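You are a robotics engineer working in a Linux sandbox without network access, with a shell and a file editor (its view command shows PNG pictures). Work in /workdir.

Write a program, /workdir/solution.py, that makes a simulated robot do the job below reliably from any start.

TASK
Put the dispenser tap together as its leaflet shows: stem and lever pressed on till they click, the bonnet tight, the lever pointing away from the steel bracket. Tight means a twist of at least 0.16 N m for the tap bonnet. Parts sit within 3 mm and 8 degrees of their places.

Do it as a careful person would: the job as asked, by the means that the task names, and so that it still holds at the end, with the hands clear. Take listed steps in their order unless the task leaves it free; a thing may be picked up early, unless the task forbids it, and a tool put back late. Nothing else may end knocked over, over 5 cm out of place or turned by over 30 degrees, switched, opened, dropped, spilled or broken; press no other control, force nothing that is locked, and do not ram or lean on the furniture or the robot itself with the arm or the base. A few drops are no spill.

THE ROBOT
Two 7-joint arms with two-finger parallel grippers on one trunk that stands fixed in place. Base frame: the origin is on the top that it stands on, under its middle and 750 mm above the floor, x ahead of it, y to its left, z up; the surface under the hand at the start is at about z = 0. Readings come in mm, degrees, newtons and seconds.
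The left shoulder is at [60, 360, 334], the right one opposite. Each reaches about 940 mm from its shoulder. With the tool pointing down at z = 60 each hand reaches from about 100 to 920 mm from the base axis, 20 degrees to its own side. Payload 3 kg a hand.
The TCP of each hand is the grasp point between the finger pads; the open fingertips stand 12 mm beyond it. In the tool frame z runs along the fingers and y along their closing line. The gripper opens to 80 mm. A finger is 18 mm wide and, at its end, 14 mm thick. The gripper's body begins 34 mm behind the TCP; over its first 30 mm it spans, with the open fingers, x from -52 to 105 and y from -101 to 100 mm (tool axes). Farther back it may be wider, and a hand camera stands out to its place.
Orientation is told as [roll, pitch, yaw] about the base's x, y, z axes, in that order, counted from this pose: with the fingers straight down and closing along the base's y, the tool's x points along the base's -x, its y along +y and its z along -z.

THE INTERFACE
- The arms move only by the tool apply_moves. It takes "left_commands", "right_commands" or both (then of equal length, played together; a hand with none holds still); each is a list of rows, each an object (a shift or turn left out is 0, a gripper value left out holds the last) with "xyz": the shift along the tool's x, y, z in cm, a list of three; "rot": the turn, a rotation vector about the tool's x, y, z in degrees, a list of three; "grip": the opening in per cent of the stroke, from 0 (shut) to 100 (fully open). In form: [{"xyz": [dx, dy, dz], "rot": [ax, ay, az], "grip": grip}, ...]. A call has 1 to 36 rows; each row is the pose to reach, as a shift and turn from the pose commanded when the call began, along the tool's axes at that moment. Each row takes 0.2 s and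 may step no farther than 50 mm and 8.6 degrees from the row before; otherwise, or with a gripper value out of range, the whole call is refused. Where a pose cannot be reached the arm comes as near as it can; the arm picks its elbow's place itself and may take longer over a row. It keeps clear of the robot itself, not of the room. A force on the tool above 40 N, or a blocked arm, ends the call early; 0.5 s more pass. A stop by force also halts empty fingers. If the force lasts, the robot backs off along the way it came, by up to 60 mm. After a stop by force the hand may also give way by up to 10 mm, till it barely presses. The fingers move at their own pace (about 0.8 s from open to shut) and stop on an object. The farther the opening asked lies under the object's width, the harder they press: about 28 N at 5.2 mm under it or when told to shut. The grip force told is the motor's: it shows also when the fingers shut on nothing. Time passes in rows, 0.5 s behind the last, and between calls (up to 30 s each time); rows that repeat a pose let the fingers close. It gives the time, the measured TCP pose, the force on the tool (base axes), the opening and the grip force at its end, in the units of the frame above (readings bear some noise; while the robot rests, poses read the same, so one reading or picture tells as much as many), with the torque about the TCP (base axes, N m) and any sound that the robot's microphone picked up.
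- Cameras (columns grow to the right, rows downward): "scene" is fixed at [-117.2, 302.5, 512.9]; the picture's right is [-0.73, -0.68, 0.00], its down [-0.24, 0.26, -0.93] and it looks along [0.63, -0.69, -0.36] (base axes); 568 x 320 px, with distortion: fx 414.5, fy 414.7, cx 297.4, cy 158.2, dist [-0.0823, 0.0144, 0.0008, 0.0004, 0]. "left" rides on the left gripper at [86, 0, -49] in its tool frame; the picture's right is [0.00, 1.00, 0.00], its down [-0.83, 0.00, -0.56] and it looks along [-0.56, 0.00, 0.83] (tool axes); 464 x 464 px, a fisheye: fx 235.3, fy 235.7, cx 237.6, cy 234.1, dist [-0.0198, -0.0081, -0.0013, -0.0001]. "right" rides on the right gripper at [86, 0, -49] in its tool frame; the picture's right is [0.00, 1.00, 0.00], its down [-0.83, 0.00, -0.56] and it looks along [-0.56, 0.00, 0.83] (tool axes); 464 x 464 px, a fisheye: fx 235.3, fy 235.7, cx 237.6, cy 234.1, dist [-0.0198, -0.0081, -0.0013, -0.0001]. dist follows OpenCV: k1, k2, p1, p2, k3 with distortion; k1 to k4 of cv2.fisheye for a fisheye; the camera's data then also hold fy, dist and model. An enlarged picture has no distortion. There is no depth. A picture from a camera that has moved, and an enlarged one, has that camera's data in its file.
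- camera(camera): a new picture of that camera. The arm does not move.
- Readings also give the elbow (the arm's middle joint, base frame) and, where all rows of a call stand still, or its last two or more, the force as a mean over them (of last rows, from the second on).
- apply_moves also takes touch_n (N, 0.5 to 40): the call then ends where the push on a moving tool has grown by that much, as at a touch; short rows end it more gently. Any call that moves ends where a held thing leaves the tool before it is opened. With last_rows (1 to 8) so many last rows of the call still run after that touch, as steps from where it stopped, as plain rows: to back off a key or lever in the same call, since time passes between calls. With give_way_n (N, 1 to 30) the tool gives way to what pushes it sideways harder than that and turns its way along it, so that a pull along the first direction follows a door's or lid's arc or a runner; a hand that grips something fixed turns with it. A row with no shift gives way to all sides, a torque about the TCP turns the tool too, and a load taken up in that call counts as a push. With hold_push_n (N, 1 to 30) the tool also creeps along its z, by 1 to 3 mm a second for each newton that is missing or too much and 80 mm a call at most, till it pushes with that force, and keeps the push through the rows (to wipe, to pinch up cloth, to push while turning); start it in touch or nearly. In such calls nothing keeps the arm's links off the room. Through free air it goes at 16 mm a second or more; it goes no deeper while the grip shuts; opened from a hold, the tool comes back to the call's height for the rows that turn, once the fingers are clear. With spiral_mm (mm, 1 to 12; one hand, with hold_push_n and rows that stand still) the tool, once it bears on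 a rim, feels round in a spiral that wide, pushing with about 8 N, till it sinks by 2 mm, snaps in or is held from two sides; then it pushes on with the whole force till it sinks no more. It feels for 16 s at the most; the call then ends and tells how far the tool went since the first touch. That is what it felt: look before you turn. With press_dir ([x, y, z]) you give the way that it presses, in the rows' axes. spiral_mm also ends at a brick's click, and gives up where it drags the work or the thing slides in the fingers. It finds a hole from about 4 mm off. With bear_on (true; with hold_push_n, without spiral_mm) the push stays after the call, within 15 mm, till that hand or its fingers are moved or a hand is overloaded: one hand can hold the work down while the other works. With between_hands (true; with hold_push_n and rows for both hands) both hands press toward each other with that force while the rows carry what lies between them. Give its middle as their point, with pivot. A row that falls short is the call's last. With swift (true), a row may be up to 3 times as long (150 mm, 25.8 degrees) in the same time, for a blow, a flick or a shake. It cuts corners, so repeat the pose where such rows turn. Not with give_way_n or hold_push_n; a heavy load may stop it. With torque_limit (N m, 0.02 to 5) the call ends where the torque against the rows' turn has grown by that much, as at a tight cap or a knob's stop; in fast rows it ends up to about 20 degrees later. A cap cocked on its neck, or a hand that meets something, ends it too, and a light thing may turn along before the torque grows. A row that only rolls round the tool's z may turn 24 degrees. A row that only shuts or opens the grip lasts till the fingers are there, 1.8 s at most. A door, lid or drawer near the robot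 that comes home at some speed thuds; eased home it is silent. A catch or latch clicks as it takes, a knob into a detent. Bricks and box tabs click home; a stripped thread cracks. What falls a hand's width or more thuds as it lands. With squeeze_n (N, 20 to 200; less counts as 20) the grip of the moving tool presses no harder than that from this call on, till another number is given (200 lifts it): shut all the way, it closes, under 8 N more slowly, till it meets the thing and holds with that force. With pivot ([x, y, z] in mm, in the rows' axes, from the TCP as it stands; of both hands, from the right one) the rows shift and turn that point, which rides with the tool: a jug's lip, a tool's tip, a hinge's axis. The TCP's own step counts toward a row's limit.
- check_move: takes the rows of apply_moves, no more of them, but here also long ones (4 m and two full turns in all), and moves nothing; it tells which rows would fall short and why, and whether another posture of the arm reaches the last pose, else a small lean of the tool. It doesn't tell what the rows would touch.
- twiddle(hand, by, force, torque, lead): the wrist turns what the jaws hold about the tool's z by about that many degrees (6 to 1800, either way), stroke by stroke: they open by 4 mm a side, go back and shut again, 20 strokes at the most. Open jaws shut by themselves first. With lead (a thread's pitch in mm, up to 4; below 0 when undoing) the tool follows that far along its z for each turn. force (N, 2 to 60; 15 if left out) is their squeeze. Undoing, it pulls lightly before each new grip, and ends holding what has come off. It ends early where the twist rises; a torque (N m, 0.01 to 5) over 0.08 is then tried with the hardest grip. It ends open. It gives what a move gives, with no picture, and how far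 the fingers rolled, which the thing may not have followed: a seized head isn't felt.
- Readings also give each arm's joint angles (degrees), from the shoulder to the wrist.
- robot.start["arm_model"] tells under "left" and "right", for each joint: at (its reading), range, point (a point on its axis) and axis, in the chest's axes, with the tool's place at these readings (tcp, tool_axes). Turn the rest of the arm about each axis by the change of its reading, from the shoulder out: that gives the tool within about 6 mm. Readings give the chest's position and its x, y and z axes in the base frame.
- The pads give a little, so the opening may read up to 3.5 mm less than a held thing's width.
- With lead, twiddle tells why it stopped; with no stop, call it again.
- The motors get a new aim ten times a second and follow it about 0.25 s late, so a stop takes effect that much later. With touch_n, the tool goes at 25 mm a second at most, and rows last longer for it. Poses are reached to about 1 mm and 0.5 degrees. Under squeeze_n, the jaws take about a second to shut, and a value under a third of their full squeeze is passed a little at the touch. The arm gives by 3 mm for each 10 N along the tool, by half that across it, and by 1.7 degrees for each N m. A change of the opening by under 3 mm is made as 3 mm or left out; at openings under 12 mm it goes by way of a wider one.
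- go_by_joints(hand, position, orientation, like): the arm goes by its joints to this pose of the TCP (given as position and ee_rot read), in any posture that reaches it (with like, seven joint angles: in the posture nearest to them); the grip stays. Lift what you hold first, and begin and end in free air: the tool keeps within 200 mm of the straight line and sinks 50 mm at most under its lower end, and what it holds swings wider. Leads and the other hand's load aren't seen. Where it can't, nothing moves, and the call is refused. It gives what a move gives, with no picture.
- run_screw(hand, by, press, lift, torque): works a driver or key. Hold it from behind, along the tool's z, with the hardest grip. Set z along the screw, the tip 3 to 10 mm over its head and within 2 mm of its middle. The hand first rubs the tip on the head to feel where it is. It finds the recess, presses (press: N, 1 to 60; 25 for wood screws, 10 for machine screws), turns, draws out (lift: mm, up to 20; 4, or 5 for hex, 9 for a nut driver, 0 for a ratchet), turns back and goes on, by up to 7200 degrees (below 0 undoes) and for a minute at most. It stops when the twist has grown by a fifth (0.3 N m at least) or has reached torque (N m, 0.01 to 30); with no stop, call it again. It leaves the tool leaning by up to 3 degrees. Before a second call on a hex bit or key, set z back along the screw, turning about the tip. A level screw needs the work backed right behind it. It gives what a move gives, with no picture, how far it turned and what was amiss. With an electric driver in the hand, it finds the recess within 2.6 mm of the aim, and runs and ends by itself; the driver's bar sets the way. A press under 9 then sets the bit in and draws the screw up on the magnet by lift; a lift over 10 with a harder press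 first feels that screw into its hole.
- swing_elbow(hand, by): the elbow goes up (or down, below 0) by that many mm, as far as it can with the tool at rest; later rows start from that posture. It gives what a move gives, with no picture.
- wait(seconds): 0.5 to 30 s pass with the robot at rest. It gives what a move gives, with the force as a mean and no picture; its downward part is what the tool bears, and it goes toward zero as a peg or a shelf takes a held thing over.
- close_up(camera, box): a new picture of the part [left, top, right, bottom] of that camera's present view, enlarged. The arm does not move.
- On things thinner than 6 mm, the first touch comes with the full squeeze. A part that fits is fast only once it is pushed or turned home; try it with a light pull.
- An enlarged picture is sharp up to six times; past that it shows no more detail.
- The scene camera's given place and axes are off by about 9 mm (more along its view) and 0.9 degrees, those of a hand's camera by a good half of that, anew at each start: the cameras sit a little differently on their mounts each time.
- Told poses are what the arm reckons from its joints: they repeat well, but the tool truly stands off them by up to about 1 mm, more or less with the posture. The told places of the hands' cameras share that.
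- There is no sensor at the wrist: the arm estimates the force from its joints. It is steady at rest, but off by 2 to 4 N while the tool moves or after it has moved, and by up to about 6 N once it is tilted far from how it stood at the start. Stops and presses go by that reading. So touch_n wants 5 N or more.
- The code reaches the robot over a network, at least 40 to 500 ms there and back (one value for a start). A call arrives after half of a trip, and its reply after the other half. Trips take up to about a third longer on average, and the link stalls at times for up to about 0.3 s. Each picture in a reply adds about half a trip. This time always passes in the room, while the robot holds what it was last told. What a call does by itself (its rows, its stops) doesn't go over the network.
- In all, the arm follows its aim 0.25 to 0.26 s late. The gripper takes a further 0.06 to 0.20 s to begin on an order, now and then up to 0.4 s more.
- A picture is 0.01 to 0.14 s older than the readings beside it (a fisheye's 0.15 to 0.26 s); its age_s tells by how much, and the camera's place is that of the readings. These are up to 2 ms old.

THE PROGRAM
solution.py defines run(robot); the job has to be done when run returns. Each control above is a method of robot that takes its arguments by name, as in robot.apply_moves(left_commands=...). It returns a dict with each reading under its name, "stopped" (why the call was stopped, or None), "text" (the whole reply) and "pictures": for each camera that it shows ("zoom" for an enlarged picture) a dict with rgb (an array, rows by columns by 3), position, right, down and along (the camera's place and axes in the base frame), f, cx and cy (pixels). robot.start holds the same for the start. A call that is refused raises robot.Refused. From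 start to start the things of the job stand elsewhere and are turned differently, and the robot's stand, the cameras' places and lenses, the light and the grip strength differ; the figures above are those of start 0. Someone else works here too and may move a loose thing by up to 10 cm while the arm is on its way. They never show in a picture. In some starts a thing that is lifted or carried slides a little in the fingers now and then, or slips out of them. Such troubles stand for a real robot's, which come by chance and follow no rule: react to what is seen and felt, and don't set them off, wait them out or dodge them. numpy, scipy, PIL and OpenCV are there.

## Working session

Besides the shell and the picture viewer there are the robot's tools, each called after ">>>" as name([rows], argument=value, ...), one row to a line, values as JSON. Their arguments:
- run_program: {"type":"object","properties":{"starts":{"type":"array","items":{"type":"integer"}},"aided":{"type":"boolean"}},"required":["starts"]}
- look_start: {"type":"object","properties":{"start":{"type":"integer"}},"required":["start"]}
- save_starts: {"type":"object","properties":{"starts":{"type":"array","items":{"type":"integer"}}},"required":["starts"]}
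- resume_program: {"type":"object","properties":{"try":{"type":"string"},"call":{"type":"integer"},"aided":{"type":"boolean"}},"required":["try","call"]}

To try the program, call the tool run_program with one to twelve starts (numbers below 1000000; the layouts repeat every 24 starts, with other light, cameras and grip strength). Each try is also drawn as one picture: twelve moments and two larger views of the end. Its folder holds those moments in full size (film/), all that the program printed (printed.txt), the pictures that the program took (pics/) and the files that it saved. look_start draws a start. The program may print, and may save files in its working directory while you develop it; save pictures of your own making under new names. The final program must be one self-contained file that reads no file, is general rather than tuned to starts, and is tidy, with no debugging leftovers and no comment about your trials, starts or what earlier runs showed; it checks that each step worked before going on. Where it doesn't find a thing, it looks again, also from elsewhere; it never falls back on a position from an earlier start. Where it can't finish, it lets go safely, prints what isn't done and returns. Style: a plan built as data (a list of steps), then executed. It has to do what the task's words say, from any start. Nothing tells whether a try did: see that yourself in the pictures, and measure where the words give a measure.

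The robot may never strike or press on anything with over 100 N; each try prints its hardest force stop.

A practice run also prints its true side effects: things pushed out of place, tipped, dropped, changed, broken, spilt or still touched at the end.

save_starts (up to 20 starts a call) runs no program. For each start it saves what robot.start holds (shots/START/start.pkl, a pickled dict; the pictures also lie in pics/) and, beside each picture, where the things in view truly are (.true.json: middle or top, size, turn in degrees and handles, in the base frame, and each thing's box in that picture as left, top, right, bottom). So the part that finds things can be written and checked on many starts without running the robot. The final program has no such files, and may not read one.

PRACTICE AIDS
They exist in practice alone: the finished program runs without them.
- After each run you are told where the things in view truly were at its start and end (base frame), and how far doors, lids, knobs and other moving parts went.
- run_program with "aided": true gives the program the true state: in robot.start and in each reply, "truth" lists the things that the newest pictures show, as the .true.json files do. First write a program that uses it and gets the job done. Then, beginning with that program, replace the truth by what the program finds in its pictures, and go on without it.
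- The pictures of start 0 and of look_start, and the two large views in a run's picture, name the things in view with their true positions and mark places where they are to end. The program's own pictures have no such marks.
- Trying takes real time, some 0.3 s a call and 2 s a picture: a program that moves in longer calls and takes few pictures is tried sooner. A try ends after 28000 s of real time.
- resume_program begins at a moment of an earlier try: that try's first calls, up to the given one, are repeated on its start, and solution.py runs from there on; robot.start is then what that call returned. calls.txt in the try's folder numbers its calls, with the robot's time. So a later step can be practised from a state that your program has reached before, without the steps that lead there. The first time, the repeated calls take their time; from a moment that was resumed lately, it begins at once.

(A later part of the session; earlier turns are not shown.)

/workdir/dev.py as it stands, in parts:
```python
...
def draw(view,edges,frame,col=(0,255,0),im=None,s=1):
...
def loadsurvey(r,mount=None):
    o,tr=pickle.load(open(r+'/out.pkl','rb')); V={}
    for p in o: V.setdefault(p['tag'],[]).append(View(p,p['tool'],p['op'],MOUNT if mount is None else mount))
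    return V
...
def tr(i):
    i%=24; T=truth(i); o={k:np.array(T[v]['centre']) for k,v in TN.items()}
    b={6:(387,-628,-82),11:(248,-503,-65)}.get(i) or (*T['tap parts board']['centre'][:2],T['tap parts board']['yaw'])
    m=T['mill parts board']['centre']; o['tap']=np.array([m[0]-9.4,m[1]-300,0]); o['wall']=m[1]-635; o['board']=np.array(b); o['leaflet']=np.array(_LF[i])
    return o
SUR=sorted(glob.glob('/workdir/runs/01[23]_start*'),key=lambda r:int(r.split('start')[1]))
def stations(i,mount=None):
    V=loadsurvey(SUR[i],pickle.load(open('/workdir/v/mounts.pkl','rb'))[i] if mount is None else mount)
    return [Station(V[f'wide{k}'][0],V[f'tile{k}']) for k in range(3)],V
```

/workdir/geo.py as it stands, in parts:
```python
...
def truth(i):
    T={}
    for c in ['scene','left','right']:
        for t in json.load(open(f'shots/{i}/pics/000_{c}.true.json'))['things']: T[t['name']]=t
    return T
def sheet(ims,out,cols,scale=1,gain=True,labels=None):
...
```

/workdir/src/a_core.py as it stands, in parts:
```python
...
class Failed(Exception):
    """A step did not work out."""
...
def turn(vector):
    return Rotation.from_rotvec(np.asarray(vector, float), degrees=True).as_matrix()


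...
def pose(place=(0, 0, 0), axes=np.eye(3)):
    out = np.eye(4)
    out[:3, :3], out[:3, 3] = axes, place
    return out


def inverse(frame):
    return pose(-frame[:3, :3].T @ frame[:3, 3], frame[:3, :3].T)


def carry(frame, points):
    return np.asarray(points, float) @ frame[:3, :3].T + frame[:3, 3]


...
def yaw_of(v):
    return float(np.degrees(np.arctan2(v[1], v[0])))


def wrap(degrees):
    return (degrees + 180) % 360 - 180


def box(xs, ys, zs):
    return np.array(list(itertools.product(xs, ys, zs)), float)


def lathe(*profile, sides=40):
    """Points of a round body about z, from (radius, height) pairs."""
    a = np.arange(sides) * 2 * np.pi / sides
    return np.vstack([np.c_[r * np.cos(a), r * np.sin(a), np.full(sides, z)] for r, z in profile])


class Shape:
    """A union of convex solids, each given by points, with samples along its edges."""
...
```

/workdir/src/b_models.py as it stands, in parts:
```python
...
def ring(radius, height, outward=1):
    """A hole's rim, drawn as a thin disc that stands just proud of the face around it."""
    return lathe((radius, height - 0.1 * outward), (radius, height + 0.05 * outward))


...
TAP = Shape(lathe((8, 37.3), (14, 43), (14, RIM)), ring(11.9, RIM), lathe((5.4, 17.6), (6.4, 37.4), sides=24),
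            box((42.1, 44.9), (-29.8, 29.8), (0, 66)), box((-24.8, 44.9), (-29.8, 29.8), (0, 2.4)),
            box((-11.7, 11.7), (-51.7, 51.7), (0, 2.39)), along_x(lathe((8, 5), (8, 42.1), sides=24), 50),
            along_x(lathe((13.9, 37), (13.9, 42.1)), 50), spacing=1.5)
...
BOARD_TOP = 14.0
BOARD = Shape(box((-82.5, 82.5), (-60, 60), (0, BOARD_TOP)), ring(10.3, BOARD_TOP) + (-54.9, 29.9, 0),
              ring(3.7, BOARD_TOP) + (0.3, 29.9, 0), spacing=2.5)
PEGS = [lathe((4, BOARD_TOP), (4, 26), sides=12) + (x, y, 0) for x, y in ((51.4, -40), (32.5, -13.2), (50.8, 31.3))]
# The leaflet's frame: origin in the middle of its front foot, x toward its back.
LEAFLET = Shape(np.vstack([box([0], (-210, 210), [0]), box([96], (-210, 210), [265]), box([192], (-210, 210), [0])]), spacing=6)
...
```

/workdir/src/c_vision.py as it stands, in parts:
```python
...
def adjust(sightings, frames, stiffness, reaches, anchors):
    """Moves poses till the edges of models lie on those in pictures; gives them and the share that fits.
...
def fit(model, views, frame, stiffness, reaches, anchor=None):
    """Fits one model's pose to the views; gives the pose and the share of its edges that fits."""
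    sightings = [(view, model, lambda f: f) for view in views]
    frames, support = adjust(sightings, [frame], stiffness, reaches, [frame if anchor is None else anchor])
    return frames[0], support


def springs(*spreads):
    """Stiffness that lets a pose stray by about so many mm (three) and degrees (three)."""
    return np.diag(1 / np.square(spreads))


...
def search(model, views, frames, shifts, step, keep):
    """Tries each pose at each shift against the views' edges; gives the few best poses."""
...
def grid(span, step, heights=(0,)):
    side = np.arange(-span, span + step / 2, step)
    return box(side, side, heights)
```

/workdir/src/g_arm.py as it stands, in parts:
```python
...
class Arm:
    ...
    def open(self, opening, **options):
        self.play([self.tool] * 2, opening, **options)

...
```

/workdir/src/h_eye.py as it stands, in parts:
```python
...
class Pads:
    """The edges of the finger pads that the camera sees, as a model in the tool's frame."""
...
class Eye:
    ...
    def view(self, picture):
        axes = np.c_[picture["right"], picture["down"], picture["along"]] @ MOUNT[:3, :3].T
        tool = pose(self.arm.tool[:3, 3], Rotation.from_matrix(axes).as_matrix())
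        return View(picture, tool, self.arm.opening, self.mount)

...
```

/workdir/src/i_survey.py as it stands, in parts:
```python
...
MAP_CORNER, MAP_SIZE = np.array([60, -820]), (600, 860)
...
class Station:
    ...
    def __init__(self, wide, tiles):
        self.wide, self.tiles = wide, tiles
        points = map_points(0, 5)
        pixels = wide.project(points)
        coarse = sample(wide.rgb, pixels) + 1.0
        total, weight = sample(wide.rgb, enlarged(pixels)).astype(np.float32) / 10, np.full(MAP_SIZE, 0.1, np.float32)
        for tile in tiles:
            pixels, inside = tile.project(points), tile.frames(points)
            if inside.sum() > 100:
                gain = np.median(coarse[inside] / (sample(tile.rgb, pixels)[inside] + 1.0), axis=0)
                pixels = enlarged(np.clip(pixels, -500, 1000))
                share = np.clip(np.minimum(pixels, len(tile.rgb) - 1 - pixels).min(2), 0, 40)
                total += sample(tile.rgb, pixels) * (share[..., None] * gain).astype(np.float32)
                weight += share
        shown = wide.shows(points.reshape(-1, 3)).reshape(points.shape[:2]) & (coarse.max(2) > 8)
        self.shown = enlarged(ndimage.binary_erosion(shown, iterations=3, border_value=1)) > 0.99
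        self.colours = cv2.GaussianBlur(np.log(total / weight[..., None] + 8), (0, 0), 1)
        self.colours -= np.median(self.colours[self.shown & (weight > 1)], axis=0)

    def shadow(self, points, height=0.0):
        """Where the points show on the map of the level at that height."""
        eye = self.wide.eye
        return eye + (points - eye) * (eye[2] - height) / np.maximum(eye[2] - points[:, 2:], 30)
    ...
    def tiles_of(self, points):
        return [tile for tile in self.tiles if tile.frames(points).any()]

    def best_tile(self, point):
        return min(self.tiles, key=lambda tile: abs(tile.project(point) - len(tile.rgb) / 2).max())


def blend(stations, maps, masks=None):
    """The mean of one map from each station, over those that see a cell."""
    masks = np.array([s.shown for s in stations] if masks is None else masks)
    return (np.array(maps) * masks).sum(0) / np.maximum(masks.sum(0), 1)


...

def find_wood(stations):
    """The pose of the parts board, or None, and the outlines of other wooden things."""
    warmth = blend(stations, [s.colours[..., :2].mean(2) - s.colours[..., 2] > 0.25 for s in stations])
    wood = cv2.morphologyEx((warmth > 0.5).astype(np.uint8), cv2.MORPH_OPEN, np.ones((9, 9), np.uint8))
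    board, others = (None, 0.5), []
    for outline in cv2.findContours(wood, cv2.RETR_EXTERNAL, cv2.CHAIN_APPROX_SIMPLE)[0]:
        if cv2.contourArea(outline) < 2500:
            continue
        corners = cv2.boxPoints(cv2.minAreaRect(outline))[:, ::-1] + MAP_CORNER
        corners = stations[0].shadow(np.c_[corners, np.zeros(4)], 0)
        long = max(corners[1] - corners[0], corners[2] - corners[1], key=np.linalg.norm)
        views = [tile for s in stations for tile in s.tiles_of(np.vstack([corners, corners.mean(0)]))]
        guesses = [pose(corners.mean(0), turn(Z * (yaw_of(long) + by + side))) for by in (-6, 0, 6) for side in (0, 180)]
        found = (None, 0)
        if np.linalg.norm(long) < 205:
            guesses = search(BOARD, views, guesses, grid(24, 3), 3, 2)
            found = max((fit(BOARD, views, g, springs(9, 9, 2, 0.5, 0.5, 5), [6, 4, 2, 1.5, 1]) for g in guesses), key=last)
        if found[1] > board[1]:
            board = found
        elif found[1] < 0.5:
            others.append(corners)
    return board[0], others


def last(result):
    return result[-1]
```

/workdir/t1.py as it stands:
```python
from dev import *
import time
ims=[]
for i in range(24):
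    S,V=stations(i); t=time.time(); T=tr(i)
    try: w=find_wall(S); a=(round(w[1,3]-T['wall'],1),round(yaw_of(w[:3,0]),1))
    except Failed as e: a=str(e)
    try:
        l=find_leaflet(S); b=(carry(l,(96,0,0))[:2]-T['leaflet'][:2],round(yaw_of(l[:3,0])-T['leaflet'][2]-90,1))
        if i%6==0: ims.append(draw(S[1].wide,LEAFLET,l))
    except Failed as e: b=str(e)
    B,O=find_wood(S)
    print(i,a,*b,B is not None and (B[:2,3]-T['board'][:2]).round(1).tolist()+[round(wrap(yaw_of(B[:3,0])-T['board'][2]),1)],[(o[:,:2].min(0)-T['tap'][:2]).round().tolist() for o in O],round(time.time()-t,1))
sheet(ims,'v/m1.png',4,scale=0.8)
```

```bash
cd /workdir && cat geo.py | head -60; python3 - <<'E'
from geo import truth
for i in (0,2):
    T=truth(i)
    for k,v in T.items(): print(i,k,{a:b for a,b in v.items() if a!='name'})
E
```

```text
import numpy as np, cv2, pickle, json
from PIL import Image
def project(pic,P):
    d=np.asarray(P,float)-pic['position']
    x,y,z=d@pic['right'],d@pic['down'],d@pic['along']
    if pic.get('model')=='fisheye':
        r=np.hypot(x,y)+1e-9; th=np.arctan2(r,z); k=pic['dist']
        td=th*(1+k[0]*th**2+k[1]*th**4+k[2]*th**6+k[3]*th**8)
        return np.stack([pic['cx']+pic['f']*td*x/r,pic['cy']+pic['fy']*td*y/r],-1)
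    return np.stack([pic['cx']+pic['f']*x/z,pic['cy']+pic['f']*y/z],-1)
def topview(pic,x0=100,x1=700,y0=-850,y1=-50,z=0,s=1.0):
    X,Y=np.meshgrid(np.arange(x1,x0,-s),np.arange(y1,y0,-s),indexing='ij')
    uv=project(pic,np.stack([X,Y,np.full_like(X,z)],-1)).astype(np.float32)
    return cv2.remap(pic['rgb'],uv[...,0],uv[...,1],cv2.INTER_CUBIC)
def truth(i):
    T={}
    for c in ['scene','left','right']:
        for t in json.load(open(f'shots/{i}/pics/000_{c}.true.json'))['things']: T[t['name']]=t
    return T
def sheet(ims,out,cols,scale=1,gain=True,labels=None):
    t=[]
    for k,im in enumerate(ims):
        im=im.astype(np.float32)
        if gain: im=255*(np.clip(im/np.percentile(im,99.5),0,1))**0.7
        im=cv2.resize(im.astype(np.uint8),None,fx=scale,fy=scale,interpolation=cv2.INTER_CUBIC if scale>1 else cv2.INTER_AREA)
        if labels: cv2.putText(im,str(labels[k]),(3,12),0,0.45,(255,255,0))
        t.append(im)
    H=max(i.shape[0] for i in t);W=max(i.shape[1] for i in t)
    m=np.zeros((H*((len(t)+cols-1)//cols),W*cols,3),np.uint8)
    for k,im in enumerate(t): m[k//cols*H:k//cols*H+im.shape[0],k%cols*W:k%cols*W+im.shape[1]]=im
    Image.fromarray(m).save(out)
0 seal cup {'centre': [284.0, -540.0, 10.0], 'size': [20.0, 20.0, 20.0], 'yaw': 161.0, 'tilt': 0, 'foot_top_z': [0.0, 20.0], 'box': [196, 114, 212, 130]}
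0 tap spring {'centre': [496.0, -467.0, 6.0], 'size': [14.0, 14.0, 12.0], 'yaw': 37.0, 'tilt': 0, 'foot_top_z': [0.0, 12.0], 'box': [248, 239, 256, 249]}
0 valve stem {'centre': [385.0, -584.0, 6.0], 'size': [15.0, 15.0, 39.0], 'yaw': -176.0, 'tilt': 98, 'foot_top_z': [-5.0, 18.0], 'box': [168, 178, 191, 195]}
0 tap bonnet {'centre': [453.0, -408.0, 10.0], 'size': [36.0, 36.0, 20.0], 'yaw': -152.0, 'tilt': 0, 'foot_top_z': [0.0, 21.0], 'box': [277, 213, 299, 235]}
0 blue tap lever {'centre': [255.0, -455.0, 20.0], 'size': [22.0, 49.0, 18.0], 'yaw': 144.0, 'tilt': 22, 'foot_top_z': [2.0, 37.0], 'box': [250, 88, 287, 118]}
0 mill spindle {'centre': [403.0, -95.0, 68.0], 'size': [16.0, 16.0, 128.0], 'yaw': -90.0, 'tilt': 0, 'foot_top_z': [4.0, 132.0], 'box': [427, 205, 463, 246]}
0 tap parts board {'centre': [256.0, -394.0, 13.0], 'size': [165.0, 120.0, 26.0], 'yaw': -69.0, 'tilt': 0, 'foot_top_z': [0.0, 26.0], 'box': [240, 44, 375, 169]}
0 spring collar {'centre': [403.0, -41.0, 18.0], 'size': [22.0, 22.0, 9.0], 'yaw': -90.0, 'tilt': 0, 'foot_top_z': [14.0, 23.0], 'box': [440, 206, 449, 218]}
0 mill spring {'centre': [403.0, 13.0, 20.0], 'size': [15.0, 15.0, 12.0], 'yaw': -90.0, 'tilt': 0, 'foot_top_z': [14.0, 26.0], 'box': [453, 209, 460, 218]}
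0 grind ring {'centre': [406.0, 67.0, 21.0], 'size': [34.0, 34.0, 14.0], 'yaw': -90.0, 'tilt': 0, 'foot_top_z': [14.0, 28.0], 'box': [460, 207, 472, 224]}
0 domed nut {'centre': [346.0, -98.0, 23.0], 'size': [24.0, 24.0, 17.0], 'yaw': -90.0, 'tilt': 0, 'foot_top_z': [14.0, 31.0], 'box': [434, 179, 446, 194]}
0 thumb nut {'centre': [346.0, 9.0, 21.0], 'size': [22.0, 22.0, 14.0], 'yaw': -90.0, 'tilt': 0, 'foot_top_z': [14.0, 28.0], 'box': [460, 186, 469, 198]}
0 mill parts board {'centre': [348.0, -15.0, 11.0], 'size': [215.0, 170.0, 21.0], 'yaw': -90.0, 'tilt': 0, 'foot_top_z': [0.0, 21.0], 'box': [403, 130, 491, 226]}
0 cone burr {'centre': [342.0, 65.0, 23.0], 'size': [28.0, 28.0, 18.0], 'yaw': -90.0, 'tilt': 0, 'foot_top_z': [14.0, 32.0], 'box': [468, 185, 479, 200]}
0 crank knob {'centre': [290.0, -70.0, 29.0], 'size': [28.0, 28.0, 30.0], 'yaw': -90.0, 'tilt': 0, 'foot_top_z': [14.0, 44.0], 'box': [447, 154, 464, 174]}
2 seal cup {'centre': [403.0, -654.0, 10.0], 'size': [20.0, 20.0, 20.0], 'yaw': 50.0, 'tilt': 0, 'foot_top_z': [0.0, 20.0], 'box': [97, 164, 113, 182]}
2 tap spring {'centre': [277.0, -517.0, 20.0], 'size': [14.0, 14.0, 12.0], 'yaw': -104.0, 'tilt': 0, 'foot_top_z': [14.0, 26.0], 'box': [177, 71, 191, 82]}
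2 valve stem {'centre': [417.0, -605.0, 6.0], 'size': [15.0, 15.0, 39.0], 'yaw': -13.0, 'tilt': 98, 'foot_top_z': [-5.0, 18.0], 'box': [125, 169, 145, 183]}
2 tap bonnet {'centre': [201.0, -624.0, 10.0], 'size': [36.0, 36.0, 20.0], 'yaw': 72.0, 'tilt': 0, 'foot_top_z': [0.0, 21.0], 'box': [92, 25, 133, 61]}
2 blue tap lever {'centre': [377.0, -427.0, 6.0], 'size': [22.0, 49.0, 18.0], 'yaw': 136.0, 'tilt': 22, 'foot_top_z': [-12.0, 23.0], 'box': [239, 131, 271, 162]}
2 dispenser tap leaflet {'centre': [568.0, -400.0, 133.0], 'size': [420.0, 193.0, 265.0], 'yaw': -83.0, 'tilt': 0, 'foot_top_z': [0.0, 265.0], 'box': [107, 199, 430, 404]}
2 tap parts board {'centre': [298.0, -545.0, 13.0], 'size': [165.0, 120.0, 26.0], 'yaw': -90.0, 'tilt': 0, 'foot_top_z': [0.0, 26.0], 'box': [86, 46, 230, 149]}
2 hand mill leaflet {'centre': [592.0, 180.0, 133.0], 'size': [420.0, 193.0, 265.0], 'yaw': -90.0, 'tilt': 0, 'foot_top_z': [0.0, 265.0], 'box': [379, 223, 493, 396]}
2 mill spindle {'centre': [353.0, -145.0, 68.0], 'size': [16.0, 16.0, 128.0], 'yaw': -90.0, 'tilt': 0, 'foot_top_z': [4.0, 132.0], 'box': [415, 149, 467, 186]}
2 mill spring {'centre': [353.0, -37.0, 20.0], 'size': [15.0, 15.0, 12.0], 'yaw': -90.0, 'tilt': 0, 'foot_top_z': [14.0, 26.0], 'box': [449, 160, 459, 172]}
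2 spring collar {'centre': [353.0, -91.0, 18.0], 'size': [22.0, 22.0, 9.0], 'yaw': -90.0, 'tilt': 0, 'foot_top_z': [14.0, 23.0], 'box': [433, 152, 445, 165]}
2 grind ring {'centre': [356.0, 17.0, 21.0], 'size': [34.0, 34.0, 14.0], 'yaw': -90.0, 'tilt': 0, 'foot_top_z': [14.0, 28.0], 'box': [458, 160, 474, 183]}
2 domed nut {'centre': [296.0, -148.0, 23.0], 'size': [24.0, 24.0, 17.0], 'yaw': -90.0, 'tilt': 0, 'foot_top_z': [14.0, 31.0], 'box': [418, 113, 436, 134]}
2 thumb nut {'centre': [296.0, -94.0, 21.0], 'size': [22.0, 22.0, 14.0], 'yaw': -90.0, 'tilt': 0, 'foot_top_z': [14.0, 28.0], 'box': [438, 122, 453, 141]}
2 crank knob {'centre': [240.0, -120.0, 29.0], 'size': [28.0, 28.0, 30.0], 'yaw': -90.0, 'tilt': 0, 'foot_top_z': [14.0, 44.0], 'box': [428, 82, 456, 114]}
```

View /workdir/start0/pics/000_scene.png

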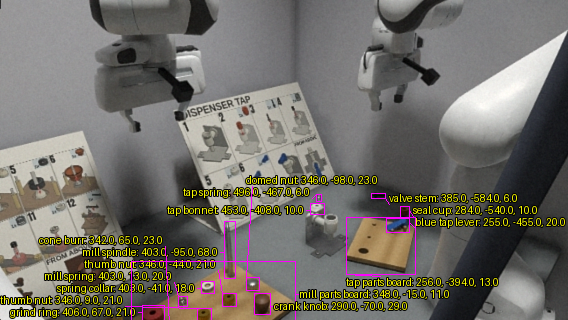

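```bash
cd /workdir && python3 - <<'E'
s=open('dev.py').read()
s=s.replace("m=T['mill parts board']['centre']; o['tap']","m=T['mill parts board']['centre'] if 'mill parts board' in T else np.array(T['mill spindle']['centre'])+(-55,80,0); o['tap']")
open('dev.py','w').write(s)
s=open('src/i_survey.py').read()
old=s[s.index("def find_wood"):s.index("def last")]
new='''def find_wood(stations):
    """The pose of the parts board, or None, and the outlines of other wooden things."""
    warmth = blend(stations, [s.colours[..., :2].mean(2) - s.colours[..., 2] > 0.25 for s in stations])
    wood = cv2.morphologyEx((warmth > 0.5).astype(np.uint8), cv2.MORPH_OPEN, np.ones((9, 9), np.uint8))
    patches = []
    for outline in cv2.findContours(wood, cv2.RETR_EXTERNAL, cv2.CHAIN_APPROX_SIMPLE)[0]:
        if cv2.contourArea(outline) < 2500:
            continue
        corners = np.c_[cv2.boxPoints(cv2.minAreaRect(outline))[:, ::-1] + MAP_CORNER, np.zeros(4)]
        long = max(corners[1] - corners[0], corners[2] - corners[1], key=np.linalg.norm)
        views = [tile for s in stations for tile in s.tiles_of(np.vstack([corners, corners.mean(0)]))]
        guesses = [pose(corners.mean(0), turn(Z * (yaw_of(long) + by + side))) for by in (-6, 0, 6) for side in (0, 180)]
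        fits = [fit(BOARD, views, guess, springs(9, 9, 2, 0.5, 0.5, 5), [6, 4, 2, 1.5, 1])
                for guess in search(BOARD, views, guesses, grid(24, 3), 3, 2)]
        patches.append((corners, *max(fits, key=last)))
    patches.sort(key=last)
    board = patches.pop()[1] if patches and patches[-1][-1] > 0.5 else None
    print([round(p[-1],2) for p in patches])
    return board, [corners for corners, _, _ in patches]


'''
s=s.replace(old,new)
open('src/i_survey.py','w').write(s)
E
python3 t1.py
```

```text
[np.float64(0.5)]
0 (np.float64(3.0), -0.3) [ 1.55 -0.61] -0.1 [-0.8, -0.7, np.float64(0.6)] [[-80.0, 195.0]] 1.8
[np.float64(0.69)]
1 (np.float64(4.3), -0.3) [-1.14 -1.72] 0.1 [-2.5, 1.7, np.float64(-0.5)] [[-78.0, 198.0]] 2.0
[np.float64(0.61)]
2 (np.float64(-0.8), -0.3) [-0.32 -4.06] -0.6 [-1.5, -1.2, np.float64(-0.3)] [[-77.0, 194.0]] 2.3
[np.float64(0.78)]
3 (np.float64(2.6), -0.6) [ 1.82 -2.15] -0.3 [0.7, -0.7, np.float64(-0.2)] [[-76.0, 195.0]] 2.0
[np.float64(0.62)]
4 (np.float64(4.0), 0.0) [1.5  3.14] -0.2 [1.3, 1.4, np.float64(0.3)] [[-78.0, 198.0]] 1.5
[np.float64(0.66)]
5 (np.float64(0.0), 0.0) [-0.76  0.03] 0.6 [-1.2, -2.0, np.float64(0.5)] [[-82.0, 194.0]] 1.6
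[np.float64(0.22)]
6 (np.float64(4.0), -0.3) [ 0.65 -0.28] 0.6 [-0.7, 0.1, np.float64(-0.0)] [[-79.0, 195.0]] 1.8
[np.float64(0.37)]
7 (np.float64(2.5), -0.3) [0.38 0.36] 0.1 [-0.5, 0.0, np.float64(-0.1)] [[-79.0, 197.0]] 1.6
[np.float64(0.6)]
8 (np.float64(-2.0), 0.0) [-0.17 -4.77] -0.4 [-2.6, 429.1, np.float64(-90.1)] [[-53.0, -273.0]] 2.0
[np.float64(0.33)]
9 (np.float64(-3.0), 0.0) [-0.75 -4.12] -0.1 [-2.4, -5.0, np.float64(-179.8)] [[-78.0, 192.0]] 2.1
[np.float64(0.35)]
10 (np.float64(1.0), -0.6) [ 1.15 -2.87] -0.8 [-0.5, -1.9, np.float64(-0.1)] [[-75.0, 195.0]] 1.8
[np.float64(0.59)]
11 (np.float64(-1.6), -0.3) [-0.97 -5.94] -0.9 [-4.0, -1.9, np.float64(-0.4)] [[-78.0, 193.0]] 1.9
[np.float64(0.56)]
12 (np.float64(4.0), -0.6) [ 1.22 -2.05] -0.4 [-0.6, 0.2, np.float64(-0.2)] [[-77.0, 197.0]] 1.9
[np.float64(0.21)]
13 (np.float64(8.0), -0.9) [1.98 2.73] -0.8 [1.7, 4.5, np.float64(-0.4)] [[-75.0, 203.0]] 1.7
[np.float64(0.43)]
14 (np.float64(6.0), 0.0) [1.41 1.34] -0.3 [0.1, 3.7, np.float64(0.1)] [[-78.0, 202.0]] 1.6
[np.float64(0.65)]
15 (np.float64(2.2), -1.4) [ 4.41 -2.47] -0.5 [1.5, 0.9, np.float64(-1.2)] [[-72.0, 196.0]] 1.7
[np.float64(0.83)]
16 (np.float64(3.0), -1.1) [ 2.83 -4.01] -0.8 [95.5, 393.6, np.float64(-98.6)] [[-158.0, -234.0]] 1.6
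[np.float64(0.34)]
17 (np.float64(2.0), 0.6) [-3.14  2.93] -0.4 [-4.9, 0.8, np.float64(0.0)] [[-82.0, 198.0]] 2.0
[np.float64(0.33)]
18 (np.float64(6.0), -0.6) [0.57 4.48] 0.1 [0.6, 2.3, np.float64(0.1)] [[-78.0, 202.0]] 1.8
[np.float64(0.76)]
19 (np.float64(-0.1), -0.9) [ 1.68 -4.37] 0.1 [1.1, -1.1, np.float64(-0.2)] [[-77.0, 194.0]] 2.3
[np.float64(0.33)]
20 (np.float64(4.0), 0.0) [0.08 2.74] 0.3 [-2.1, 2.8, np.float64(0.2)] [[-79.0, 204.0]] 1.8
[np.float64(0.33)]
21 (np.float64(2.0), -0.3) [ 0.07 -0.57] 0.1 [-0.5, -0.7, np.float64(-0.1)] [[-79.0, 196.0]] 1.4
[np.float64(0.54)]
22 (np.float64(8.0), 0.0) [3.53 2.8 ] -0.2 [3.0, 1.4, np.float64(0.2)] [[-76.0, 198.0]] 2.0
[np.float64(0.93)]
23 (np.float64(1.0), -0.9) [ 1.26 -1.8 ] -0.5 [-1.6, 434.3, np.float64(90.0)] [[-50.0, -268.0]] 1.6
```

```bash
cd /workdir && python3 - <<'E'
s=open('src/i_survey.py').read()
old=s[s.index("def find_wood"):s.index("def last")]
new='''def find_wood(stations):
    """The pose of the parts board, or None, and the outlines of other wooden things."""
    warmth = blend(stations, [s.colours[..., :2].mean(2) - s.colours[..., 2] > 0.25 for s in stations])
    wood = cv2.morphologyEx((warmth > 0.5).astype(np.uint8), cv2.MORPH_OPEN, np.ones((9, 9), np.uint8))
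    unseen = ndimage.binary_dilation(~np.any([s.shown for s in stations], axis=0), iterations=4, border_value=1)
    boards, others = [], []
    for outline in cv2.findContours(wood, cv2.RETR_EXTERNAL, cv2.CHAIN_APPROX_NONE)[0]:
        if cv2.contourArea(outline) < 2500:
            continue
        corners = np.c_[cv2.boxPoints(cv2.minAreaRect(outline))[:, ::-1] + MAP_CORNER, np.zeros(4)]
        cut = unseen[outline[:, 0, 1], outline[:, 0, 0]].mean()
        frame, support = fit_board(stations, corners) if cut < 0.08 else (None, 0)
        print(round(cut,2),round(support,2),end=' | ')
        if support > 0.5:
            boards.append((frame, support))
        else:
            others.append(corners)
    return max(boards, key=last)[0] if boards else None, others


def fit_board(stations, corners):
    long = max(corners[1] - corners[0], corners[2] - corners[1], key=np.linalg.norm)
    views = [tile for s in stations for tile in s.tiles_of(np.vstack([corners, corners.mean(0)]))]
    guesses = [pose(corners.mean(0), turn(Z * (yaw_of(long) + by))) for by in (-6, 0, 6)]
    stiffness = springs(9, 9, 2, 0.5, 0.5, 5)
    frame, _ = fit(BOARD, views, search(BOARD, views, guesses, grid(24, 3), 3, 1)[0], stiffness, [6, 4, 2])
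    r=[fit(BOARD, views, frame @ pose(axes=turn(Z * side)), stiffness, [2, 1.5, 1]) for side in (0, 180)]
    print([round(float(a[1]),2) for a in r],end='')
    return max(r, key=last)


'''
s=s.replace(old,new)
open('src/i_survey.py','w').write(s)
s=open('src/b_models.py').read()
s=s.replace('''BOARD = Shape(box((-82.5, 82.5), (-60, 60), (0, BOARD_TOP)), ring(10.3, BOARD_TOP) + (-54.9, 29.9, 0),
              ring(3.7, BOARD_TOP) + (0.3, 29.9, 0), spacing=2.5)
PEGS = [lathe((4, BOARD_TOP), (4, 26), sides=12) + (x, y, 0) for x, y in ((51.4, -40), (32.5, -13.2), (50.8, 31.3))]
''','''PEGS = [lathe((4, BOARD_TOP), (4, 26), sides=16) + (x, y, 0) for x, y in ((51.4, -40), (32.5, -13.2), (50.8, 31.3))]
BOARD = Shape(box((-82.5, 82.5), (-60, 60), (0, BOARD_TOP)), ring(10.3, BOARD_TOP) + (-54.9, 29.9, 0),
              ring(3.7, BOARD_TOP) + (0.3, 29.9, 0), *PEGS, spacing=2.5)
''')
open('src/b_models.py','w').write(s)
E
cat > t1.py <<'E'
from dev import *
import time
ims=[]
for i in range(24):
    S,V=stations(i); t=time.time(); T=tr(i)
    B,O=find_wood(S)
    print(i,B is not None and (B[:2,3]-T['board'][:2]).round(1).tolist()+[round(float(wrap(yaw_of(B[:3,0])-T['board'][2])),1)],[(o[:,:2].min(0)-T['tap'][:2]).round().tolist() for o in O],round(time.time()-t,1))
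    if i in (0,9,16,23): ims.append(draw(S[0].best_tile(B[:3,3]),BOARD,B,s=1))
sheet(ims,'v/m1.png',4,scale=1)
E
python3 t1.py
```

```text
0.15 0 | [0.75, 0.81]0.0 0.81 | 0 [-0.8, -0.7, 0.6] [[-80.0, 195.0]] 0.8
0.15 0 | [0.61, 0.69]0.0 0.69 | 1 [-2.5, 1.6, -0.5] [[-78.0, 198.0]] 1.1
[0.59, 0.71]0.0 0.71 | 0.12 0 | 2 [-1.6, -1.3, -0.3] [[-77.0, 194.0]] 1.1
[0.65, 0.77]0.0 0.77 | 0.15 0 | 3 [0.7, -0.7, -0.2] [[-76.0, 195.0]] 1.0
[0.6, 0.69]0.0 0.69 | 0.35 0 | 4 [1.3, 1.4, 0.3] [[-78.0, 198.0]] 0.8
[0.61, 0.7]0.0 0.7 | 0.38 0 | 5 [-1.2, -2.0, 0.5] [[-82.0, 194.0]] 0.7
[0.74, 0.87]0.0 0.87 | [0.22, 0.19]0.0 0.22 | 6 [-0.7, 0.1, -0.0] [[-79.0, 195.0]] 1.2
[0.73, 0.82]0.0 0.82 | 0.35 0 | 7 [-0.5, -0.0, -0.1] [[-79.0, 197.0]] 0.9
[0.49, 0.57]0.0 0.57 | 0.15 0 | 8 [-1.3, -2.1, -0.1] [[-77.0, 193.0]] 1.1
[0.2, 0.19]0.0 0.2 | [0.48, 0.54]0.0 0.54 | 9 [-2.4, -4.8, 0.2] [[-78.0, 192.0]] 1.6
[0.67, 0.78]0.0 0.78 | 0.34 0 | 10 [-0.5, -1.9, -0.1] [[-75.0, 195.0]] 0.9
0.15 0 | 0.23 0 | 11 False [[-78.0, 193.0], [-189.0, -300.0]] 0.0
[0.69, 0.78]0.0 0.78 | 0.34 0 | 12 [-0.6, 0.2, -0.2] [[-77.0, 197.0]] 1.1
[0.43, 0.49]0.0 0.49 | 0.35 0 | 13 False [[-53.0, -263.0], [-75.0, 203.0]] 0.8
[0.6, 0.68]0.0 0.68 | 0.35 0 | 14 [0.0, 3.7, 0.1] [[-78.0, 202.0]] 0.9
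0.32 0 | [0.7, 0.82]0.0 0.82 | 15 [1.5, 0.9, -1.1] [[-72.0, 196.0]] 0.9
0.34 0 | [0.68, 0.78]0.0 0.78 | 16 [0.6, 0.3, -1.0] [[-72.0, 194.0]] 0.9
0.32 0 | [0.6, 0.69]0.0 0.69 | 17 [-4.9, 0.7, 0.0] [[-82.0, 198.0]] 0.9
[0.55, 0.65]0.0 0.65 | 0.32 0 | 18 [0.6, 2.3, 0.1] [[-78.0, 202.0]] 0.9
[0.59, 0.71]0.0 0.71 | 0.18 0 | 19 [1.1, -1.1, -0.2] [[-77.0, 194.0]] 1.0
[0.61, 0.7]0.0 0.7 | 0.36 0 | 20 [-2.2, 2.9, 0.2] [[-79.0, 204.0]] 0.9
[0.69, 0.75]0.0 0.75 | 0.35 0 | 21 [-0.5, -0.7, -0.1] [[-79.0, 196.0]] 0.8
[0.44, 0.54]0.0 0.54 | 0.15 0 | 22 [2.9, 1.4, 0.2] [[-76.0, 198.0]] 1.0
[0.72, 0.83]0.0 0.83 | 0.38 0 | 23 [0.7, -1.6, -0.2] [[-75.0, 194.0]] 0.8
```

View /workdir/v/m1.png

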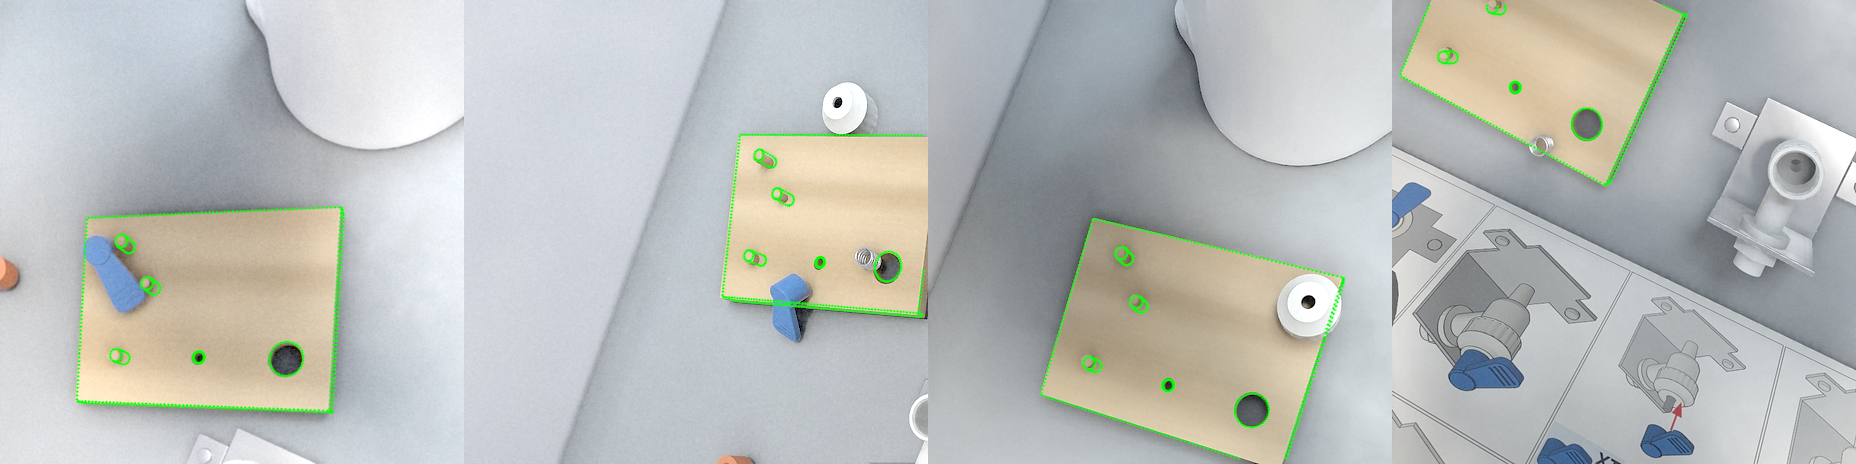

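```bash
cd /workdir && python3 - <<'E'
s=open('src/i_survey.py').read()
old=s[s.index("def find_wood"):]
new='''def last(result):
    return result[-1]


def peaks(cue, count, apart, least):
    """Places on the table where a map is highest."""
    cue, found = cue.copy(), []
    while len(found) < count and cue.max() > least:
        cell = np.unravel_index(cue.argmax(), cue.shape)
        found.append(np.r_[cell + MAP_CORNER, 0.0])
        cv2.circle(cue, (int(cell[1]), int(cell[0])), apart, 0, -1)
    return found


def wood_patches(stations):
    """The corners of a rectangle round each wooden thing."""
    warmth = blend(stations, [s.colours[..., :2].mean(2) - s.colours[..., 2] > 0.25 for s in stations])
    wood = cv2.morphologyEx((warmth > 0.5).astype(np.uint8), cv2.MORPH_OPEN, np.ones((9, 9), np.uint8))
    outlines = cv2.findContours(wood, cv2.RETR_EXTERNAL, cv2.CHAIN_APPROX_SIMPLE)[0]
    return [np.c_[cv2.boxPoints(cv2.minAreaRect(o))[:, ::-1] + MAP_CORNER, np.zeros(4)]
            for o in outlines if cv2.contourArea(o) > 2500]


def fit_board(stations, corners):
    """The pose of the parts board in a wooden patch, and the share of its edges that fits."""
    long = max(corners[1] - corners[0], corners[2] - corners[1], key=np.linalg.norm)
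    views = [tile for s in stations for tile in s.tiles_of(np.vstack([corners, corners.mean(0)]))]
    guesses = [pose(corners.mean(0), turn(Z * (yaw_of(long) + by))) for by in (-6, 0, 6)]
    stiffness = springs(9, 9, 2, 0.5, 0.5, 5)
    frame, _ = fit(BOARD, views, search(BOARD, views, guesses, grid(24, 3), 3, 1)[0], stiffness, [6, 4, 2])
    return max((fit(BOARD, views, frame @ pose(axes=turn(Z * side)), stiffness, [2, 1.5, 1]) for side in (0, 180)), key=last)


def find_tap(stations):
    """The pose of the tap's body on its bracket, and the pictures that show it."""
    busy = cv2.GaussianBlur(blend(stations, [s.edges * s.open for s in stations]), (0, 0), 18)
    for place in peaks(busy, 4, 60, 0.02):
        views = [s.best_tile(place + 30 * Z) for s in stations]
        guesses = search(TAP, views, [pose(place, turn(Z * yaw)) for yaw in range(0, 360, 10)], grid(42, 3), 3, 3)
        frame, support = max((fit(TAP, views, g, springs(9, 9, 3, 0.3, 0.3, 9), [5, 3, 2, 1.5, 1]) for g in guesses), key=last)
        print(place,round(support,2))
        if support > 0.3:
            return frame, [tile for s in stations for tile in s.tiles_of(carry(frame, TAP.points))]
    raise Failed("the tap's body is not to be seen")


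def calibrate(mount, tap, tap_views, pad_views):
    """Refines the camera's mount and the tap's pose together, from pictures of the tap and of the fingers."""
    def through(view, thing):
        return view.camera @ inverse(view.tool @ thing[0]) @ thing[1]

    sightings = [(v, TAP, lambda m, t, v=v: through(v, (m, t))) for v in tap_views]
    sightings += [(v, Pads(), lambda m, t, v=v: through(v, (m, v.tool))) for v in pad_views]
    (mount, tap), support = adjust(sightings, [mount, tap], springs(9, 9, 9, 0.7, 0.7, 0.7, 9, 9, 0.3, 0.05, 0.05, 3),
                                   [3, 2, 1.5, 1, 1, 0.7, 0.5], [mount, pose(tap[:3, 3] * (1, 1, 0), turn(Z * yaw_of(tap[:3, 0])))])
    return mount, tap, support
'''
s=s.replace(old,new)
s=s.replace('''        self.colours -= np.median(self.colours[self.shown & (weight > 1)], axis=0)
''','''        self.colours -= np.median(self.colours[self.shown & (weight > 1)], axis=0)
        slope = np.linalg.norm([cv2.Sobel(self.colours, cv2.CV_32F, *d) / 8 for d in ((1, 0), (0, 1))], axis=(0, 3))
        self.edges = np.clip(slope / 0.04 - 0.5, 0, 1)
        self.open = self.shown.copy()
''')
open('src/i_survey.py','w').write(s)
E
cat > t2.py <<'E'
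from dev import *
ims=[]
for i in (9,13,23):
    S,V=stations(i)
    ims+=[(s.edges*s.shown*255)[::-1,::-1,None].repeat(3,2) for s in S]
sheet(ims,'v/m1.png',3,scale=0.7,gain=False)
E
python3 t2.py
```

```text
(no output)
```

View /workdir/v/m1.png

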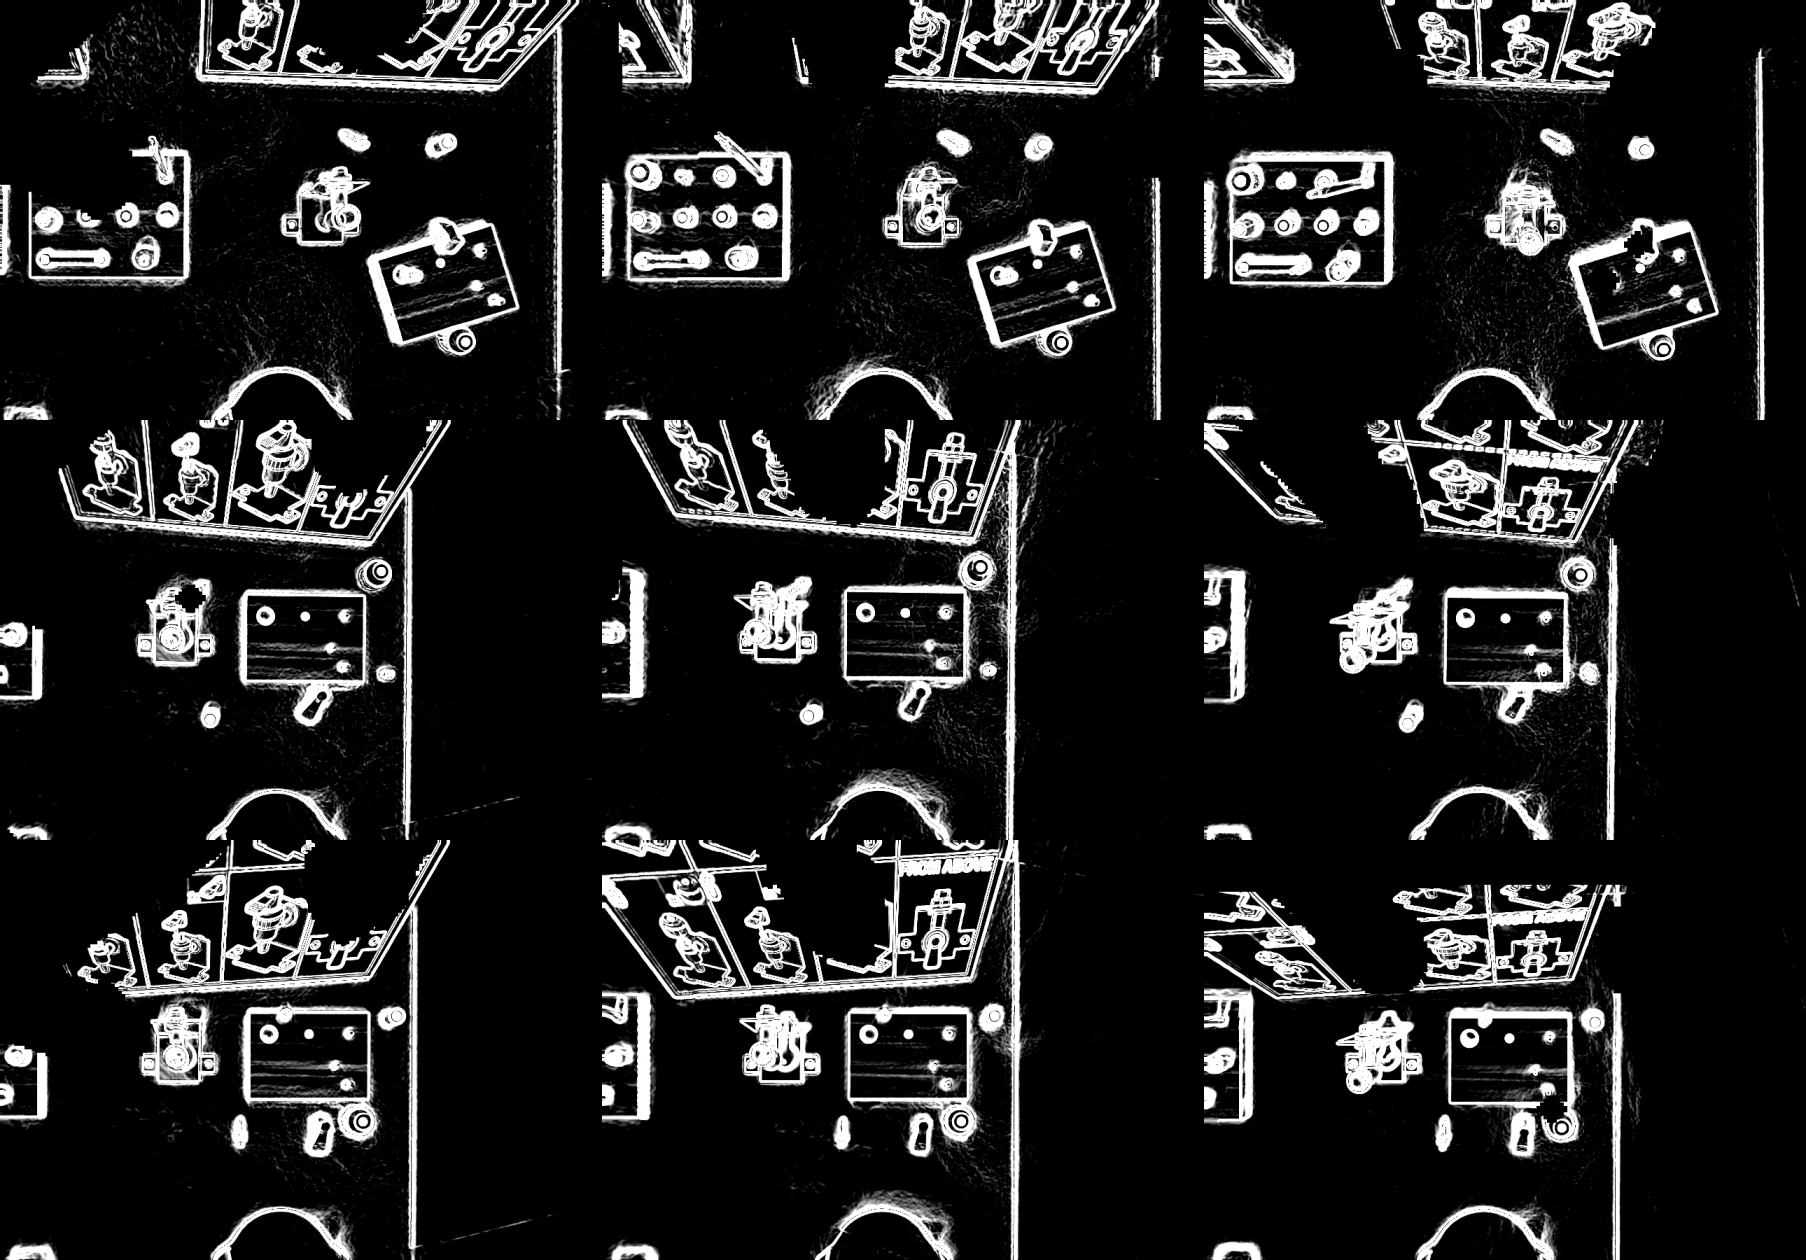

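```bash
cd /workdir && python3 - <<'E'
from dev import *
for i in (0,5,9,13):
    V=loadsurvey(SUR[i]); v=V['wide0'][0]
    yy,xx=np.indices(v.rgb.shape[:2]); r=np.hypot(xx-v.centre[0],yy-v.centre[1]); g=v.rgb.max(2)
    print(v.centre,v.f,[int(np.median(g[(r>a)&(r<a+5)])) for a in range(220,320,5)])
E
```

```text
[237.6 234.1] 235.3 [115, 115, 117, 119, 122, 123, 93, 0, 1, 1, 1, 1, 1, 1, 0, 1, 0, 1, 1, 1]
[237.6 234.1] 235.3 [110, 109, 107, 108, 108, 108, 79, 0, 0, 1, 1, 0, 0, 0, 0, 1, 1, 1, 0, 0]
[237.6 234.1] 235.3 [104, 104, 104, 106, 107, 108, 85, 1, 1, 1, 1, 1, 1, 1, 1, 1, 1, 1, 1, 1]
[237.6 234.1] 235.3 [88, 88, 89, 90, 90, 91, 73, 0, 0, 0, 0, 0, 0, 1, 0, 0, 0, 0, 0, 1]
```

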